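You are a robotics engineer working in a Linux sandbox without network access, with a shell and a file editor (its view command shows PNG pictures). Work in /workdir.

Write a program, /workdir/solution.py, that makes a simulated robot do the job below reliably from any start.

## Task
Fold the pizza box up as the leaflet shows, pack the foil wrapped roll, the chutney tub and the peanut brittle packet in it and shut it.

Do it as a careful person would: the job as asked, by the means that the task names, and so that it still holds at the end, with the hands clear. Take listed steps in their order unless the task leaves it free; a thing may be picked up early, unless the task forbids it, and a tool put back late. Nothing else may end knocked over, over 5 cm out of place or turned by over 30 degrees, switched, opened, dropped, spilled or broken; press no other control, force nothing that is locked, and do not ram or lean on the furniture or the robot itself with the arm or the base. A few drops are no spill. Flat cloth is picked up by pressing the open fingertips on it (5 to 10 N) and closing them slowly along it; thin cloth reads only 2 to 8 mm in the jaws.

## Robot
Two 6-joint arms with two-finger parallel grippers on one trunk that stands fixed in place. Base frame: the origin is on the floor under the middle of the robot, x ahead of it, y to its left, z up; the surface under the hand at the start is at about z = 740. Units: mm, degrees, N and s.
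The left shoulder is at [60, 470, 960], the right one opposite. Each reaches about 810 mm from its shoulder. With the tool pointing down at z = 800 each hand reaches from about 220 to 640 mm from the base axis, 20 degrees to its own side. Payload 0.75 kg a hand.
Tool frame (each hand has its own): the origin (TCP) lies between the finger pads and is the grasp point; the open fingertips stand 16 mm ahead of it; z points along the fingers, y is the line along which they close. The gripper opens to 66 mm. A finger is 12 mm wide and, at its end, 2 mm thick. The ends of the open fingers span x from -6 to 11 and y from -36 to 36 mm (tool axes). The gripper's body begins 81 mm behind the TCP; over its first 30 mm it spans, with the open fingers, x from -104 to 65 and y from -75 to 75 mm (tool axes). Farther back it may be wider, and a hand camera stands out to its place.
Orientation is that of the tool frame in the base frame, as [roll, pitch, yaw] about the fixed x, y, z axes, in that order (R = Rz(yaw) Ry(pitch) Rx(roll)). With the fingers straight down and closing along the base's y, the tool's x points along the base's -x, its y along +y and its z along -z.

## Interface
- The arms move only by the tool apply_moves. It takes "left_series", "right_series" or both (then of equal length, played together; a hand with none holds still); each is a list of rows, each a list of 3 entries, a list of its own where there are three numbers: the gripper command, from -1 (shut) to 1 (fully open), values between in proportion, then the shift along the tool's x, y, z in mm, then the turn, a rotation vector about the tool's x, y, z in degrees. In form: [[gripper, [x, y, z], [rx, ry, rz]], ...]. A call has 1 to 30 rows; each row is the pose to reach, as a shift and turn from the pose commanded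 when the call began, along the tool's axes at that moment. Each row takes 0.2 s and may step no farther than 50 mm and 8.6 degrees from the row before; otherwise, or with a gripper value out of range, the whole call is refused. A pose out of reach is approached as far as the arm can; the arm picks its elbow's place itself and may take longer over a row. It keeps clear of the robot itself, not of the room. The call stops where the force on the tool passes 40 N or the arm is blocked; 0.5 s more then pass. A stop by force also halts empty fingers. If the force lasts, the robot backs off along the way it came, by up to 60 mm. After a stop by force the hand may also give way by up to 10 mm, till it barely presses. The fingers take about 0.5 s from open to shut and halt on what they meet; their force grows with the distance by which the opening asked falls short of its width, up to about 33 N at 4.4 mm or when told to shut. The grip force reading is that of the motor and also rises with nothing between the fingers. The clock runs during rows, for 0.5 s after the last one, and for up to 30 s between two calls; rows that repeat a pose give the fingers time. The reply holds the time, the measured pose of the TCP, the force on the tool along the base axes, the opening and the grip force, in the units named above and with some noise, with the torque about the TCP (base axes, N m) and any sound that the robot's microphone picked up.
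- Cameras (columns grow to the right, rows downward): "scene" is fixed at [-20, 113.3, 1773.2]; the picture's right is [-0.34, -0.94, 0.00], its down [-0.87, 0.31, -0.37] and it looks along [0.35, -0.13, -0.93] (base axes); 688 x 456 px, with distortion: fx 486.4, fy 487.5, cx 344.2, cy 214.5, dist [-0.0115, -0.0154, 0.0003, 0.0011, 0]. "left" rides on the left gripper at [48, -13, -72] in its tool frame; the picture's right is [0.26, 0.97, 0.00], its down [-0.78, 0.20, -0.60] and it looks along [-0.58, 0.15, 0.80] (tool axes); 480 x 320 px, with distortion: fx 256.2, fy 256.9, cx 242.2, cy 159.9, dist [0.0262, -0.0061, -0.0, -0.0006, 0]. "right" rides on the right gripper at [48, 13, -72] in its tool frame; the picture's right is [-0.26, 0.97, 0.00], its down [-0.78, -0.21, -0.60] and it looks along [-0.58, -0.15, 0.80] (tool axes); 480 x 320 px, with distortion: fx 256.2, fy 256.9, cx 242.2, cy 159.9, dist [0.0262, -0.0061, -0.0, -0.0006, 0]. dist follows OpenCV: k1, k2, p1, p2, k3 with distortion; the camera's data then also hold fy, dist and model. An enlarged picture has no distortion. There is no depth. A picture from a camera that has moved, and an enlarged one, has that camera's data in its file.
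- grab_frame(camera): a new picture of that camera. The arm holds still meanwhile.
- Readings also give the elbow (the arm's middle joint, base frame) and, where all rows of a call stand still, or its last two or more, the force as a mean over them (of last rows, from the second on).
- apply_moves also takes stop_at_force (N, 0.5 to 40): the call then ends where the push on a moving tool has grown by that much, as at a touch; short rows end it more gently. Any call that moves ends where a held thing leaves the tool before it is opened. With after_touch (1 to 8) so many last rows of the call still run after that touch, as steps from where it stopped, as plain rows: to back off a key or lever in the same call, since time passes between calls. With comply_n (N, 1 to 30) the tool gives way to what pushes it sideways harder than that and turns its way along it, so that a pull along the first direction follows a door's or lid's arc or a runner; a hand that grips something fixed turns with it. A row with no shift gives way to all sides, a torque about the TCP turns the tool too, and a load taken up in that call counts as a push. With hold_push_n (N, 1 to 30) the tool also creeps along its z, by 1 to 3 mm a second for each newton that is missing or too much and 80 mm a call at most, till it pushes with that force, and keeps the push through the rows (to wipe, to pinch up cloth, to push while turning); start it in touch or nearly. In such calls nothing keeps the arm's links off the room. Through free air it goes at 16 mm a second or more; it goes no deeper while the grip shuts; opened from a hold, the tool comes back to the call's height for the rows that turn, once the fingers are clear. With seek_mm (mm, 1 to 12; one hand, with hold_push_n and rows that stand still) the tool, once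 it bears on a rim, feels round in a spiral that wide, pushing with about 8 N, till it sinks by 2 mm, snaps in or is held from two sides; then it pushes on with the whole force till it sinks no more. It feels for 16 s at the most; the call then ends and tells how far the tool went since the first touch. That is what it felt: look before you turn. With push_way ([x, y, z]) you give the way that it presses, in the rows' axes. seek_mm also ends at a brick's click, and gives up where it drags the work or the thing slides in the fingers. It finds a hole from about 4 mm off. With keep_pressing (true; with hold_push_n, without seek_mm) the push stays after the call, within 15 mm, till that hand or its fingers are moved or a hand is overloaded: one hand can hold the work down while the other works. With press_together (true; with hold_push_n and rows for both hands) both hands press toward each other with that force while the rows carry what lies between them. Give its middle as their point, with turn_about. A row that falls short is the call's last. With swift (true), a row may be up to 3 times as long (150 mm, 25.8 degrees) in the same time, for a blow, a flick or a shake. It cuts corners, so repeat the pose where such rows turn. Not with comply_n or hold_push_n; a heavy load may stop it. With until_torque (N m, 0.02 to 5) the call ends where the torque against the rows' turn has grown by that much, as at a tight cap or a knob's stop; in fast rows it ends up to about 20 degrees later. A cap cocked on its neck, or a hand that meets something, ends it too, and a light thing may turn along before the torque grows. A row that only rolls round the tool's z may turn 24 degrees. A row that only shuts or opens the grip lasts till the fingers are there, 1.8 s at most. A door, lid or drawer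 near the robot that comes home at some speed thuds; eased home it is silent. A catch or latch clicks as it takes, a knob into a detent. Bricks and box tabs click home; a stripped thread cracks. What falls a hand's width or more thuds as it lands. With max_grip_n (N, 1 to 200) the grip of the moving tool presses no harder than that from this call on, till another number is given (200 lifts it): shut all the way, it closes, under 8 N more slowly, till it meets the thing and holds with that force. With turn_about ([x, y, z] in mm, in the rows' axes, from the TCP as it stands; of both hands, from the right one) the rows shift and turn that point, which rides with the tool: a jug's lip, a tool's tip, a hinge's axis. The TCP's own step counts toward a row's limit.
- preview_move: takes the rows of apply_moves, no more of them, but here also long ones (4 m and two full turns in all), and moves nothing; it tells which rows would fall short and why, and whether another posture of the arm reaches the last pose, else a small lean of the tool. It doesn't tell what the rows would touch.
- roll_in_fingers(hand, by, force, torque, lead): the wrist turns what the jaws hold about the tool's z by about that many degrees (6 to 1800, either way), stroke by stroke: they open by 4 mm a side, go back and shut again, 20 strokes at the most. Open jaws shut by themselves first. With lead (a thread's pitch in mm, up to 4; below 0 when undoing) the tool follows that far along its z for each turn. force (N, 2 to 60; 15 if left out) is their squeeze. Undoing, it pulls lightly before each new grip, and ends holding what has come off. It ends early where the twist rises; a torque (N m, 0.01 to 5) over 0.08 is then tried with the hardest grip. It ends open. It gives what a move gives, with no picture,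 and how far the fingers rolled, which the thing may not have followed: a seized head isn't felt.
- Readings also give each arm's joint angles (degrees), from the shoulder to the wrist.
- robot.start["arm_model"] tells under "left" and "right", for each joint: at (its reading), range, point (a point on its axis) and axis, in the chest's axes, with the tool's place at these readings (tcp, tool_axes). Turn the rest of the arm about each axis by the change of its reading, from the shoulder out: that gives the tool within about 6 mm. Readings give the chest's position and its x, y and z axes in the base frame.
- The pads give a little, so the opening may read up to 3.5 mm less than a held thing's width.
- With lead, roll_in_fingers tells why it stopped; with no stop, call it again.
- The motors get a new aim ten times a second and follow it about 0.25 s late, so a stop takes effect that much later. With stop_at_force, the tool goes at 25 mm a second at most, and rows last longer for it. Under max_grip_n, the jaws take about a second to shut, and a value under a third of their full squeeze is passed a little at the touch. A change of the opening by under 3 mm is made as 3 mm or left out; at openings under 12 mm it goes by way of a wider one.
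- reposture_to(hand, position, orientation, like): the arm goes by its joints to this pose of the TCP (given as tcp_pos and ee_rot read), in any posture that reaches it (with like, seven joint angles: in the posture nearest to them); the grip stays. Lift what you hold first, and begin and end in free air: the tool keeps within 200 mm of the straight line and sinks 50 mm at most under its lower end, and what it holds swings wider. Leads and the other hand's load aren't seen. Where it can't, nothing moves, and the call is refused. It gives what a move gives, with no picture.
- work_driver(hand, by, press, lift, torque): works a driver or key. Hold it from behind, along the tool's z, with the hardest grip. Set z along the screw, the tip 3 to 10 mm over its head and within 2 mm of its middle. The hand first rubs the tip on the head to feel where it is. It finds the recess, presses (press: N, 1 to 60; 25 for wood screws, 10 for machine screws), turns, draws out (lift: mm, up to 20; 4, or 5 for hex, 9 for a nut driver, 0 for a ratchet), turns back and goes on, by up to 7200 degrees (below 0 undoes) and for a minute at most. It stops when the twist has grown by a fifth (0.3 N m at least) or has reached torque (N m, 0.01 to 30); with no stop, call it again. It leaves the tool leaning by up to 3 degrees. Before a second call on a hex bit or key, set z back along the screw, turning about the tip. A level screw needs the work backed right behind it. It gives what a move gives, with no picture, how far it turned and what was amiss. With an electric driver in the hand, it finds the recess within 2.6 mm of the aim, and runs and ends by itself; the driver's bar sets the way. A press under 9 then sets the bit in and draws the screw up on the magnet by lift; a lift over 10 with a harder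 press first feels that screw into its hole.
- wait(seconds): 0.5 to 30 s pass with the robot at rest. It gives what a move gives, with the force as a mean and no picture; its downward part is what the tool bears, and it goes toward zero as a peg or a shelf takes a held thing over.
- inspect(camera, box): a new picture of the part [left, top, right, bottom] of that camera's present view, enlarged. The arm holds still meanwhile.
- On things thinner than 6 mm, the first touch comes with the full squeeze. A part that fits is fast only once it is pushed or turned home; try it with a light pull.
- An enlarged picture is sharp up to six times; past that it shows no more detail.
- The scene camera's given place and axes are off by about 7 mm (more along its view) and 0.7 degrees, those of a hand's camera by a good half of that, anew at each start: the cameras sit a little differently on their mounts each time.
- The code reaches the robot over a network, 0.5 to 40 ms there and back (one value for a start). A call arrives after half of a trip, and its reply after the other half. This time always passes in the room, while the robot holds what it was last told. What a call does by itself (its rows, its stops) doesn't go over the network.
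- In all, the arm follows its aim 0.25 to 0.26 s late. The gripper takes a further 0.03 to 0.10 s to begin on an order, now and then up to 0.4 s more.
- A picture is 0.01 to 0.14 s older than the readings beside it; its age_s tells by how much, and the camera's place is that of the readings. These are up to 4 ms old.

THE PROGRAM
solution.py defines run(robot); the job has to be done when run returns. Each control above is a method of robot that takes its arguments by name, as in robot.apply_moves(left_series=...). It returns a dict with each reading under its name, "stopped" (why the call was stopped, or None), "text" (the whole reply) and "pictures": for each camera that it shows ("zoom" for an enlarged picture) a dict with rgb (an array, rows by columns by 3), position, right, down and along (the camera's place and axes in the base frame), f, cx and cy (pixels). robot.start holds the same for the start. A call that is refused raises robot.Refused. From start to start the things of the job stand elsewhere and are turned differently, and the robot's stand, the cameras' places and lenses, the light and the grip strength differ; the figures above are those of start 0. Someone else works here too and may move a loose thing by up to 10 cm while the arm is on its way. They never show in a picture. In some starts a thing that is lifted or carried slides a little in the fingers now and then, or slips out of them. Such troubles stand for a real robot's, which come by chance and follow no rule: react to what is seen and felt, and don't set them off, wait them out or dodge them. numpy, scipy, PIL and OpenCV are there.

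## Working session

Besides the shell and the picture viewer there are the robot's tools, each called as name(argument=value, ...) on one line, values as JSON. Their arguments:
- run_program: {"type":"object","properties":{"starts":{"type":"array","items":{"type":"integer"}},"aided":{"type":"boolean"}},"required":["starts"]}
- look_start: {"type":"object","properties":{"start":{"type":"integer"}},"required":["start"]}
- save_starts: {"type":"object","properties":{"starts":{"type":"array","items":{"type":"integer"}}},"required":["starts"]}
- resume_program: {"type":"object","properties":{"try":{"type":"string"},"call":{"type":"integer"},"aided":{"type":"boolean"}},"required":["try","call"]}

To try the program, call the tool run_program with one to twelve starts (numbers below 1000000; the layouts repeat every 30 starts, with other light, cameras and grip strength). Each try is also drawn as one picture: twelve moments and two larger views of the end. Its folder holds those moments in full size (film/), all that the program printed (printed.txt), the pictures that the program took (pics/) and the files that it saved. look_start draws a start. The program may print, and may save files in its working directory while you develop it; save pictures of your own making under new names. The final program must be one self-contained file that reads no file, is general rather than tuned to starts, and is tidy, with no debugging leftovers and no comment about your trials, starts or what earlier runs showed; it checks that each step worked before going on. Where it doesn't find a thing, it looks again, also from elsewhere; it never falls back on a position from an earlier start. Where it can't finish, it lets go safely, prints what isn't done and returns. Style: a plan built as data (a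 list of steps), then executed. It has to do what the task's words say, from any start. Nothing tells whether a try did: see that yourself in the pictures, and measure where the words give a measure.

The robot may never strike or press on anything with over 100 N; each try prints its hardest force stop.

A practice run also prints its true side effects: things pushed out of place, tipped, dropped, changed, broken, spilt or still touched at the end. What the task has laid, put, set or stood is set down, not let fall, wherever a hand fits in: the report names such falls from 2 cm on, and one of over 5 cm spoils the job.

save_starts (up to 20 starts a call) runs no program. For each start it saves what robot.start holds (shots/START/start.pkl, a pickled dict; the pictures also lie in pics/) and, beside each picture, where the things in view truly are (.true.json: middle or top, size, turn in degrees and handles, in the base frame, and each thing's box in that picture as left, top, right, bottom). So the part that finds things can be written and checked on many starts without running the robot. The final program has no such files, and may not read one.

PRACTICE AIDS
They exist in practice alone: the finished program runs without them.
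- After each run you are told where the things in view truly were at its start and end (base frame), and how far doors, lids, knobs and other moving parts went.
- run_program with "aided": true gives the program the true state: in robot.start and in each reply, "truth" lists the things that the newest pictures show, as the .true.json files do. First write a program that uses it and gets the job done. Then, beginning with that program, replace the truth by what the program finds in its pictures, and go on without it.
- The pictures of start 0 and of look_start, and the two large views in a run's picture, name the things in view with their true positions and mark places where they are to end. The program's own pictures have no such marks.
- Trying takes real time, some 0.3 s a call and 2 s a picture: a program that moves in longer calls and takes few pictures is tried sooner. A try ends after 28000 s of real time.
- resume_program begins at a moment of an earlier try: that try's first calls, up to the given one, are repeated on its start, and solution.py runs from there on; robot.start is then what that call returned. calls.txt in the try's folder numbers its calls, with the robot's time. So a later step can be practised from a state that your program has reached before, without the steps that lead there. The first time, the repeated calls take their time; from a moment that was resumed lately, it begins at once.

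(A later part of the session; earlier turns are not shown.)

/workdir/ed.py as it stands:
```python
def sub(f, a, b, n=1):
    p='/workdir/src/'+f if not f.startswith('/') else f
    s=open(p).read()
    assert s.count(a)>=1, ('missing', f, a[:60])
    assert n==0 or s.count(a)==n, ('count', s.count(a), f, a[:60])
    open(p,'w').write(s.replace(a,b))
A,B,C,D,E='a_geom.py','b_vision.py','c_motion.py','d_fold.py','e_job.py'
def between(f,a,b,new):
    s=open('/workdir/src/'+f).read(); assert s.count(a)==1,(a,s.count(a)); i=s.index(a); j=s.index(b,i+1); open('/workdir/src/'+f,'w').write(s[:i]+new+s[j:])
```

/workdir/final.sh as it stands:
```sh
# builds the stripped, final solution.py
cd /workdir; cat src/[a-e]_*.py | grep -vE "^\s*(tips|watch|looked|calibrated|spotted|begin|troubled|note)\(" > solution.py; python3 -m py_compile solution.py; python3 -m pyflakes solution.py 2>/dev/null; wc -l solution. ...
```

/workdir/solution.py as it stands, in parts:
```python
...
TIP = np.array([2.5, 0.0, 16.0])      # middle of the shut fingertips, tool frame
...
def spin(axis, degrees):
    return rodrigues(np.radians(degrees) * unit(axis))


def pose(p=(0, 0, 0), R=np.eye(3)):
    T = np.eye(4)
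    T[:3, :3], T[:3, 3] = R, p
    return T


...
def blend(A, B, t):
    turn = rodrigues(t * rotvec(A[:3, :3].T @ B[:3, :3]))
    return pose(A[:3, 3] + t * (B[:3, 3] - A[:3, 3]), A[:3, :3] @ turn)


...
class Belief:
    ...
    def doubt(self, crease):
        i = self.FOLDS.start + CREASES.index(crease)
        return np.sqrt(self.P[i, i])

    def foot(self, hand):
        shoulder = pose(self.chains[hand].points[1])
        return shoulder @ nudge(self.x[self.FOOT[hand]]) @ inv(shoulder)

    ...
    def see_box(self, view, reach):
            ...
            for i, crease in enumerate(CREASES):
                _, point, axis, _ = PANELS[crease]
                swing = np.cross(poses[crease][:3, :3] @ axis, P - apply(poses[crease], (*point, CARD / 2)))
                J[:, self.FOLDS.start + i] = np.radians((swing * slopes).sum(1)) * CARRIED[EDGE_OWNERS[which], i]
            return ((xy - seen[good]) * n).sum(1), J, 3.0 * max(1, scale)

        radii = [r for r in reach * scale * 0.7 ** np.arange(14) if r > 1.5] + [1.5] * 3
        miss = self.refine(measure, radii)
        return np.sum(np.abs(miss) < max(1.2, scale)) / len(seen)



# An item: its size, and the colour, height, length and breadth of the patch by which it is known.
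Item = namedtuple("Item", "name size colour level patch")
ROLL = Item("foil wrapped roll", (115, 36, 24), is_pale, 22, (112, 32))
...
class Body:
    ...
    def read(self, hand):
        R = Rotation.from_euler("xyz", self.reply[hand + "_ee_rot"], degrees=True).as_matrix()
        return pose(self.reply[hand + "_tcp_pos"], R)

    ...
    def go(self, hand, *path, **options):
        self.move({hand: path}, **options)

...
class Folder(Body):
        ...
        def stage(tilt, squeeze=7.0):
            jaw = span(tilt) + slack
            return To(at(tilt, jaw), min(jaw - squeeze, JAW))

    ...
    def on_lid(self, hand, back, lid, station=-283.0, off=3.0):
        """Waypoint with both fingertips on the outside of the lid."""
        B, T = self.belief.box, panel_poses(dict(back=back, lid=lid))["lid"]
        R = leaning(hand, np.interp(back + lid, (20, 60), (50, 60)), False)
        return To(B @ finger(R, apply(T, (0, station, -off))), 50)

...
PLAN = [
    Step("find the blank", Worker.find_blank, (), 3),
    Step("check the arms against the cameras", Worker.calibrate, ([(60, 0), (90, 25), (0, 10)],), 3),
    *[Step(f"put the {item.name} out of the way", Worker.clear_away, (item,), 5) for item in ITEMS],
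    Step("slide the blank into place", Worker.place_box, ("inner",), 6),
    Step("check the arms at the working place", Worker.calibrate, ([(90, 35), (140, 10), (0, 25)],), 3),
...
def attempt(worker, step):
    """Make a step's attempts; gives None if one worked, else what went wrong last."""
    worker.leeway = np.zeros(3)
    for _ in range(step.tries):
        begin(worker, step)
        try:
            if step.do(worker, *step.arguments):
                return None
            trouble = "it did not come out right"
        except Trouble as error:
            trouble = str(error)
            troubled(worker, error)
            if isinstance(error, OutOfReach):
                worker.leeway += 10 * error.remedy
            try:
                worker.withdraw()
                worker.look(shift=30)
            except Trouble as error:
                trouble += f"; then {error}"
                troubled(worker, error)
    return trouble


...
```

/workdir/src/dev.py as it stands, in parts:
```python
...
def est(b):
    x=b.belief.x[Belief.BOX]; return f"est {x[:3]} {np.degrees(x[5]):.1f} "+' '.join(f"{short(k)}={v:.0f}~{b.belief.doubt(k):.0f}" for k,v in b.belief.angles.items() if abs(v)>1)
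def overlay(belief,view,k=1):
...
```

```bash
cd /workdir && cat src/a_geom.py; sed -n '140,300p' src/b_vision.py
```

```text
import re
from collections import namedtuple
from itertools import product

import cv2
import numpy as np
from scipy.ndimage import map_coordinates
from scipy.spatial import cKDTree
from scipy.spatial.transform import Rotation

TABLE = 740.0
CARD = 2.8
HANDS = ("left", "right")
TIP = np.array([2.5, 0.0, 16.0])      # middle of the shut fingertips, tool frame
JAW = 66.0


class Trouble(Exception):
    """A step cannot be finished."""


class OutOfReach(Trouble):
    """An arm falls short of a pose. `remedy` is the way in which the work had better be shifted."""

    def __init__(self, text, remedy):
        super().__init__(text)
        self.remedy = remedy


# ---------------------------------------------------------------- poses

def vec(*a):
    return np.array(a, float)


def unit(v):
    return np.asarray(v, float) / np.linalg.norm(v)


def rodrigues(v):
    return cv2.Rodrigues(np.asarray(v, float))[0]


def rotvec(R):
    return Rotation.from_matrix(R).as_rotvec()


def spin(axis, degrees):
    return rodrigues(np.radians(degrees) * unit(axis))


def pose(p=(0, 0, 0), R=np.eye(3)):
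    T = np.eye(4)
    T[:3, :3], T[:3, 3] = R, p
    return T


def nudge(x):
    """Pose from a shift and a rotation vector."""
    return pose(x[:3], rodrigues(x[3:6]))


def hinge(point, axis, degrees):
    R = spin(axis, degrees)
    return pose(point - R @ point, R)


def apply(T, P):
    return np.asarray(P, float) @ T[:3, :3].T + T[:3, 3]


def aim(along, camera_side):
    """Tool axes with the fingers pointing `along` and the hand's camera toward `camera_side`."""
    z = unit(along)
    x = unit(camera_side - z * (z @ camera_side))
    return np.c_[x, np.cross(z, x), z]


def blend(A, B, t):
    turn = rodrigues(t * rotvec(A[:3, :3].T @ B[:3, :3]))
    return pose(A[:3, 3] + t * (B[:3, 3] - A[:3, 3]), A[:3, :3] @ turn)


def gap(A, B):
    """Distance (mm) and angle (degrees) between two poses."""
    return np.linalg.norm(A[:3, 3] - B[:3, 3]), np.degrees(np.linalg.norm(rotvec(A[:3, :3].T @ B[:3, :3])))


X, Y, Z = np.eye(3)
DOWN = aim(-Z, -X)
inv = np.linalg.inv


# ---------------------------------------------------------------- the blank
# Box frame: origin under the middle of the floor panel, y toward the front wall, z up.

def both_halves(half):
    return half + [(-x, y) for x, y in half[::-1]]


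def make_panels():
    """name -> (parent, point on the crease, crease axis, outline when flat)"""
    panels = {
        "floor": (None, None, None, both_halves([(81.5, -86.5), (81.5, 86.5)])),
        "front": ("floor", (0, 86.5), X, both_halves([(81.5, 86.5), (82.7, 93), (82.7, 137.6)])),
        "top": ("front", (0, 137.6), X, both_halves([(78.5, 137.6), (78.5, 144.3)])),
        "inner": ("top", (0, 144.3), X, both_halves(
            [(78.5, 144.3), (75.5, 192), (62, 192), (60, 195), (30, 195), (28, 192)])),
        "back": ("floor", (0, -86.5), -X, both_halves([(81, -137.7), (81, -86.5)])),
        "lid": ("back", (0, -137.7), -X, both_halves([(77, -300), (77, -137.7)])),
        "flap": ("lid", (0, -300), -X, both_halves([(60, -343), (71.5, -300)])),
    }
    side = [(81.5, -83.2), (132, -83.2), (132, 83.2), (81.5, 83.2)]
    ear = [(84.7, 83.2), (130.2, 83.2), (130.2, 121), (120.2, 142), (84.7, 142)]
    wing = [(77, -293), (119.6, -277), (119.6, -191), (111, -175), (101, -160), (92, -150.5), (84, -145.5), (77, -144)]
    for s, name in SIDES.items():
        def put(points, sy=1):
            return [(s * x, sy * y) for x, y in points][::s * sy]
        panels[name + " side"] = ("floor", (s * 81.5, 0), -s * Y, put(side))
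        panels[name + " front ear"] = (name + " side", (0, 83.2), X, put(ear))
        panels[name + " back ear"] = (name + " side", (0, -83.2), -X, put(ear, -1))
        panels[name + " wing"] = ("lid", (s * 77, 0), -s * Y, put(wing))
    return panels


SIDES = {1: "far", -1: "near"}
PANELS = make_panels()
CREASES = list(PANELS)[1:]
SLOTS = [[(s * x, y) for x, y in [(26.5, 77), (26.5, 81.5), (63, 81.5), (63, 77)]][::s] for s in SIDES]


def panel_poses(angles):
    """Where each flat panel has gone, in the box frame, at these crease angles."""
    poses = {"floor": np.eye(4)}
    for name in CREASES:
        parent, point, axis, _ = PANELS[name]
        poses[name] = poses[parent] @ hinge(vec(*point, CARD / 2), axis, angles.get(name, 0.0))
    return poses


def carried_by(name, crease):
    return name is not None and (name == crease or carried_by(PANELS[name][0], crease))


def sample_edges():
    points, tangents, owners = [], [], []
    for i, (name, panel) in enumerate(PANELS.items()):
        for outline in [panel[3]] + (SLOTS if name == "floor" else []):
            outline = np.array(outline, float)
            for a, b in zip(outline, np.roll(outline, -1, 0)):
                n = max(1, int(np.linalg.norm(b - a) / 1.5))
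                for z in (0, CARD):
                    points += [[*(a + (k + 0.5) / n * (b - a)), z] for k in range(n)]
                    tangents += [[*unit(b - a), 0]] * n
                    owners += [i] * n
    return np.array(points), np.array(tangents), np.array(owners)


EDGE_POINTS, EDGE_TANGENTS, EDGE_OWNERS = sample_edges()
CARRIED = np.array([[carried_by(name, crease) for crease in CREASES] for name in PANELS])


# ---------------------------------------------------------------- the arms

class Chain:
    """Kinematics of one arm; joint angles in degrees."""
    USED = [0, 1, 3, 4, 5, 6]
    GIVE = vec(0.2, 0.15, 0.1, 0.57, 0.33, 0.5)             # degrees per N m
    FRICTION = vec(0.13, 0.12, 0.19, 0.19, 0.18, 0.15)      # degrees
    FRICTION_PER_LOAD = vec(0, 0.095, 0.07, 0, 0, 0)

    def __init__(self, model, chest):
        def pick(key):
            return np.array(model[key], float)[self.USED]
        self.zero, self.range = pick("at"), pick("range")
        self.points = pick("point") + chest
        self.axes = np.array([unit(a) for a in pick("axis")])
        self.tool = pose(model["tcp"] + chest, Rotation.from_matrix(np.transpose(model["tool_axes"])).as_matrix())

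    def forward(self, q):
        """Tool pose, and a point on and the direction of each joint axis."""
        T, points, axes = np.eye(4), [], []
        for point, axis, angle in zip(self.points, self.axes, q - self.zero):
            points.append(apply(T, point))
            axes.append(T[:3, :3] @ axis)
            T = T @ hinge(point, axis, angle)
        return T @ self.tool, np.array(points), np.array(axes)

    def solve(self, goal, q):
        """Joint angles near q that reach the goal, or None."""
        q = np.array(q, float)
        for _ in range(40):
            T, points, axes = self.forward(q)
            miss = np.r_[goal[:3, 3] - T[:3, 3], 200 * cv2.Rodrigues(goal[:3, :3] @ T[:3, :3].T)[0].ravel()]
            if np.linalg.norm(miss) < 0.05:
                return q
            J = np.r_[np.cross(axes, T[:3, 3] - points).T, 200 * axes.T]
            step = np.linalg.solve(J.T @ J + 10 * np.eye(6), J.T @ miss)
            q += np.degrees(step * min(1, 0.3 / np.abs(step).max()))
        return None

    def lag(self, q, push):
        """Degrees by which each joint gives under the arm's weight and a push (N) of the fingertips,
        and by which friction holds it back."""
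        T, points, axes = self.forward(q)
        loads = [(points[1:3].mean(0), -7.8 * Z), (points[2:4].mean(0), -4.9 * Z), (points[3:5].mean(0), -3.9 * Z),
                 (points[4] + 100 * T[:3, 2], -6.6 * Z), (apply(T, TIP), -push)]
        torque = vec(*(sum(np.cross(at - points[j], force) @ axes[j] for at, force in loads[max(j - 1, 0):]) / 1000
                       for j in range(6)))
        return self.GIVE * torque, self.FRICTION + self.FRICTION_PER_LOAD * np.abs(torque)

    def natural(self, goal):
        """A first guess at the elbow-up posture for a goal."""
        reach = apply(goal, (0, 0, -200)) - self.points[1]
        start = self.points[4] - self.points[1]
        swing = np.degrees(np.arctan2(np.cross(start, reach)[2], start[:2] @ reach[:2])) * self.axes[0][2]
        q = vec(self.zero[0] + swing, 30, 85, 0, 65, 0)
        T, _, axes = self.forward(q)
        q[5] = np.degrees(np.arctan2(np.cross(T[:3, 0], goal[:3, 0]) @ axes[5], T[:3, 0] @ goal[:3, 0]))
        return q

    def margin(self, q):
        """Degrees left to the nearest joint limit or to a straight elbow."""
        if q is None:
            return -90.0
        return min((q - self.range[:, 0]).min(), (self.range[:, 1] - q).min(), q[2] - 20)

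        for a, b in (((7.2, y + 2.86, 16), (13.5, y + 14.9, -14)), ((-1.5, y, 16), (6.5, y, 16)),
                     ((-2.3, y, 16), (-14.5, y + 3.5, -19))):
            a, b = vec(*a) * (1, s, 1), vec(*b) * (1, s, 1)
            points += [a + t * (b - a) for t in np.linspace(0.08, 0.92, 25)]
            tangents += [b - a] * 25
    return np.array(points), np.array(tangents)


def placed_edges(poses, which=slice(None)):
    T = np.array(list(poses.values()))[EDGE_OWNERS[which]]
    points = np.einsum("nij,nj->ni", T[:, :3, :3], EDGE_POINTS[which]) + T[:, :3, 3]
    return points, np.einsum("nij,nj->ni", T[:, :3, :3], EDGE_TANGENTS[which])


def silhouette(view, poses):
    """Edge points on the box's outer outline: indices, ideal pixels, outward normals. Poses: camera frame."""
    points, tangents = placed_edges(poses)
    xy, n = project_edges(points, tangents, view.f)
    border = 80
    origin = view.K[:2, 2] + border
    mask = np.zeros([2 * (size + 2 * border) for size in view.rgb.shape[:2]], np.uint8)

    def corners(name, outline, heights):
        P = apply(poses[name], [(x, y, z) for z in heights for x, y in outline])
        return ((P[:, :2] / np.maximum(P[:, 2:], 10) * view.f + origin) * 32).clip(-1e7, 1e7).astype(np.int32)

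    for name, panel in PANELS.items():
        if name == "inner":
            for z in (0, CARD / 2, CARD):
                cv2.fillPoly(mask, [corners(name, panel[3], [z])], 1, shift=4)
        else:
            cv2.fillConvexPoly(mask, cv2.convexHull(corners(name, panel[3], (0, CARD))), 1, shift=4)
        for slot in SLOTS if name == "floor" else ():
            cv2.fillConvexPoly(mask, corners(name, slot, [CARD / 2]), 0, shift=4)

    def bare(p):
        u, v = np.round((p + origin) * 2).clip(-1, 1e6).astype(int).T
        inside = (u >= 0) & (v >= 0) & (u < mask.shape[1]) & (v < mask.shape[0])
        return inside & (mask[v * inside, u * inside] == 0)

    ahead, behind = bare(xy + n), bare(xy - n)
    which = np.nonzero((ahead != behind) & (points[:, 2] > 15))[0]
    return which, xy[which], np.where(ahead[:, None], n, -n)[which]


def pair(xy, n, other_xy, other_n, radius):
    """For each edge point the nearest like-facing other one, and whether it is near enough."""
    weight = 2 * radius + 3
    far, nearest = cKDTree(np.c_[other_xy, weight * other_n]).query(np.c_[xy, weight * n])
    return nearest, far < 2.5 * radius + 3


def pixel_slopes(points, n, f):
    """How far an edge moves along its normal for each mm that its point moves in the camera's frame."""
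    return np.c_[n, -(n * points[:, :2]).sum(1) / points[:, 2]] * f / points[:, 2:]


GOOD_FIT = 0.6      # share of an outline that has to match


class Belief:
    """Joint estimate, with covariance, of the arms' and cameras' errors, the box's pose and its crease angles."""
    JOINTS = {"left": slice(0, 6), "right": slice(6, 12)}
    FOOT = {"left": slice(12, 18), "right": slice(18, 24)}
    MOUNT = {"left": slice(24, 30), "right": slice(30, 36), "scene": slice(36, 42)}
    BOX = slice(42, 48)
    FOLDS = slice(48, 48 + len(CREASES))
    JITTER = slice(FOLDS.stop, FOLDS.stop + 6)

    def __init__(self, chains):
        self.chains = chains
        self.x = np.zeros(self.JITTER.stop)
        joints, foot = [1.0, 1.0, 1.2, 2.5, 2.5, 2.5], [1.5] * 3 + [0.003] * 3
        mount, scene = [3, 3, 6] + [0.005] * 3, [6, 6, 12] + [0.012] * 3
        spread = joints * 2 + foot * 2 + mount * 2 + scene + [1] * 6 + [0.1] * len(CREASES) + [1] * 6
        self.P = np.diag(np.square(spread))

    def reset(self, part, value, spread):
        """Forget what is known about a part of the state and start it anew."""
        self.x[part] = value
        self.P[part, :] = 0
        self.P[:, part] = 0
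        self.P[part, part] = np.diag(np.square(np.broadcast_to(spread, self.x[part].shape)))

    def put(self, box):
        """The box should have come to this pose."""
        self.reset(self.BOX, [*box[:3, 3], 0, 0, np.arctan2(box[1, 0], box[0, 0])], [10, 10, 0.2, 1e-3, 1e-3, 0.05])

    def loosen(self, shift, turn):
        """The box may have slid on the table."""
        self.P[self.BOX, self.BOX] += np.diag(np.square([shift, shift, 0, 0, 0, np.radians(turn)]))

    def expect(self, crease, angle, spread):
        i = self.FOLDS.start + CREASES.index(crease)
        self.reset(slice(i, i + 1), angle, spread)

    @property
    def box(self):
        b = self.x[self.BOX]
        return pose(b[:3], rodrigues([b[3], b[4], 0]) @ rodrigues(b[5] * Z))

    @property
    def angles(self):
        return dict(zip(CREASES, self.x[self.FOLDS]))

    def outline(self):
        poses = panel_poses(self.angles)
        return np.vstack([apply(self.box @ poses[name], [(x, y, 0) for x, y in PANELS[name][3]]) for name in PANELS])

    def doubt(self, crease):
        i = self.FOLDS.start + CREASES.index(crease)
        return np.sqrt(self.P[i, i])

    def foot(self, hand):
        shoulder = pose(self.chains[hand].points[1])
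        return shoulder @ nudge(self.x[self.FOOT[hand]]) @ inv(shoulder)

    def correction(self, hand, q):
        """Turns a pose as read at joint readings q into the true one."""
        chain = self.chains[hand]
        return self.foot(hand) @ chain.forward(q + self.x[self.JOINTS[hand]])[0] @ inv(chain.forward(q)[0])

    def joints_for(self, hand, goal, q):
        """Joint readings near q at which the tool truly stands at the goal, or None."""
        offsets = self.x[self.JOINTS[hand]]
        true = self.chains[hand].solve(inv(self.foot(hand)) @ goal, q + offsets)
        return None if true is None else true - offsets

    def eye(self, view):
        """True pose of the camera that took a picture."""
        T = view.given @ nudge(self.x[self.MOUNT[view.camera]]) @ nudge(self.x[self.JITTER])
        return T if view.camera == "scene" else self.correction(view.camera, view.q) @ T

    def eye_slopes(self, view):
        """Shift and turn of the camera, in its own axes, for each entry of the state."""
        G = np.zeros((6, len(self.x)))
        G[:, self.MOUNT[view.camera]] = G[:, self.JITTER] = np.eye(6)
        if view.camera != "scene":
            T = self.eye(view)
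            _, points, axes = self.chains[view.camera].forward(view.q)
            back = np.kron(np.eye(2), T[:3, :3].T)
            G[:, self.JOINTS[view.camera]] = back @ np.radians(np.c_[np.cross(axes, T[:3, 3] - points), axes]).T
            lever = np.cross(np.eye(3), T[:3, 3] - points[1]).T
            G[:, self.FOOT[view.camera]] = back @ np.block([[np.eye(3), lever], [np.zeros((3, 3)), np.eye(3)]])
        return G

    def refine(self, measure, radii, offset=0.0):
        """Robust Gauss-Newton update, begun at an offset; measure(radius) gives misses (px), their slopes and noise."""
        x0, prior, H = self.x.copy(), inv(self.P), None
        self.x = x0 + offset
        for radius in radii:
            miss, J, noise = measure(radius)
            if len(miss) < 12:
                self.x = x0
                return np.zeros(0)
            w = 1 / (1 + (2 * miss / radius) ** 2) / np.maximum(noise, 2 * radius) ** 2
            H = J.T @ (J * w[:, None]) + prior
            self.x = self.x - np.linalg.solve(H, J.T @ (w * miss) + prior @ (self.x - x0))
        self.P = inv(H)
        return miss
```

```bash
cd /workdir; ls pics tmp/*.png | head -30
```

```text
tmp/a.png
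tmp/b.png
tmp/m0.png
tmp/m1.png
tmp/m2.png

pics:
```

```bash
cd /workdir && python3 - <<'E'
from ed import *
sub(A,'''import re
from collections''','''"""Folds a pizza box from its flat blank, packs three items in it and shuts it.

A model of the blank is fitted to the pictures. The fit gives the box's pose, the angle of every crease and the errors
of the cameras and the arms. PLAN, at the end, lists the steps; each is checked and, if need be, tried again.
Units: mm, degrees and N.
"""
import re
from collections''')
between(B,'    def doubt(self, crease):','    def foot(self, hand):','')
sub('dev.py',"~{b.belief.doubt(k):.0f}","")
sub(E,'''    worker.leeway = np.zeros(3)
    for _ in range(step.tries):''','''    worker.leeway, mishaps = np.zeros(3), (Trouble, worker.robot.Refused)
    for _ in range(step.tries):''')
sub(E,"except Trouble as error:","except mishaps as error:",2)
sub(B,"max(1.2, scale)) / len(seen)\n\n\n\n","max(1.2, scale)) / len(seen)\n\n\n# ---------------------------------------------------------------- the items\n\n")
E
sh final.sh; python3 - <<'E'
import ast,re
s=open('/workdir/solution.py').read(); t=ast.parse(s)
names=[n.name for n in ast.walk(t) if isinstance(n,(ast.FunctionDef,ast.ClassDef))]+[x.id for n in t.body if isinstance(n,ast.Assign) for g in n.targets for x in ast.walk(g) if isinstance(x,ast.Name)]
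print('unused',[n for n in names if len(re.findall(r'\b'+n+r'\b',s))<2])
import builtins
defined=set(names)|set(dir(builtins))|{a.asname or a.name for n in ast.walk(t) if isinstance(n,(ast.Import,ast.ImportFrom)) for a in n.names}|{n.id for n in ast.walk(t) if isinstance(n,ast.Name) and isinstance(n.ctx,ast.Store)}|{n.arg for n in ast.walk(t) if isinstance(n,ast.arg)}|{n.name for n in ast.walk(t) if isinstance(n,ast.ExceptHandler)}
print('undefined',{n.id for n in ast.walk(t) if isinstance(n,ast.Name)}-defined)
for f in ast.walk(t):
    if isinstance(f,ast.FunctionDef):
        st={n.id for n in ast.walk(f) if isinstance(n,ast.Name) and isinstance(n.ctx,ast.Store)}|{a.arg for a in f.args.args}; ld={n.id for n in ast.walk(f) if isinstance(n,ast.Name) and isinstance(n.ctx,ast.Load)}
        if st-ld-{'_','self'}: print(f.name,st-ld-{'_','self'})
print(max(map(len,s.split('\n'))),[i+1 for i,l in enumerate(s.split('\n')) if len(l)>120])
print(re.findall(r'.*\n\n\n\n.*',s))
E
grep -n -i -E "truth|pickle|open\(|LOG" solution.py | grep -v "np.log\|as log"
```

```text
1912 solution.py
unused []
undefined set()
is_table {'green'}
is_yellow {'light'}
125 [1041, 1317, 1398, 1720, 1737]
[]
279:    mask = cv2.morphologyEx(mask.astype(np.uint8), cv2.MORPH_CLOSE, disc(closing))
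280:    mask = cv2.morphologyEx(mask, cv2.MORPH_OPEN, disc(opening))
```

```bash
cd /workdir && awk 'length>120{print FILENAME": "$0}' src/[a-e]_*.py
```

```text
src/d_fold.py:         way = [pose(spin(sense, 360 * circles * t) @ X * min(18, 72 * circles * min(t, 1 - t))) @ blend(B, target, t) @ held
src/d_fold.py:         self.go(hand, *[self.on_lid(hand, *stage) for stage in stages if stage[0] + stage[1] > back + lid + 10], pace=10)
src/e_job.py:     return np.max([abs(x - TIP[0]) - 5 - 0.36 * back, abs(y) - opening / 2 - 2 - 0.31 * back, -back], axis=0).min(initial=99)
src/e_job.py:         self.foresee(*[{ears[1]: (far, 4), ears[-1]: (near, 4), **sides} for far, near in product((85, 5, 45), repeat=2)])
src/e_job.py:             self.foresee(dict(front=20, inner=max(inner, 20)), dict(front=(1, 2), inner=inner), dict(front=35, inner=inner))
```

```bash
cd /workdir && python3 - <<'E'
from ed import *
sub(D,'''        way = [pose(spin(sense, 360 * circles * t) @ X * min(18, 72 * circles * min(t, 1 - t))) @ blend(B, target, t) @ held
               for t in np.linspace(0, 1, 12 * circles + 2)]''','''        way = [pose(spin(sense, 360 * circles * t) @ X * min(18, 72 * circles * min(t, 1 - t)))
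               @ blend(B, target, t) @ held for t in np.linspace(0, 1, 12 * circles + 2)]''')
sub(D,'''        self.go(hand, *[self.on_lid(hand, *stage) for stage in stages if stage[0] + stage[1] > back + lid + 10], pace=10)''','''        ahead = [stage for stage in stages if stage[0] + stage[1] > back + lid + 10]
        self.go(hand, *[self.on_lid(hand, *stage) for stage in ahead], pace=10)''')
sub(E,'''    return np.max([abs(x - TIP[0]) - 5 - 0.36 * back, abs(y) - opening / 2 - 2 - 0.31 * back, -back], axis=0).min(initial=99)''','''    gaps = abs(x - TIP[0]) - 5 - 0.36 * back, abs(y) - opening / 2 - 2 - 0.31 * back, -back
    return np.max(gaps, axis=0).min(initial=99)''')
sub(E,'''(near, 4), **sides} for far, near in product((85, 5, 45), repeat=2)])''','''(near, 4), **sides}
                       for far, near in product((85, 5, 45), repeat=2)])''')
sub(E,'''dict(front=(1, 2), inner=inner), dict(front=35, inner=inner))''','''dict(front=(1, 2), inner=inner),
                         dict(front=35, inner=inner))''')
E
sh final.sh; cp solution.py bak/final112.py
```

```text
1916 solution.py
```

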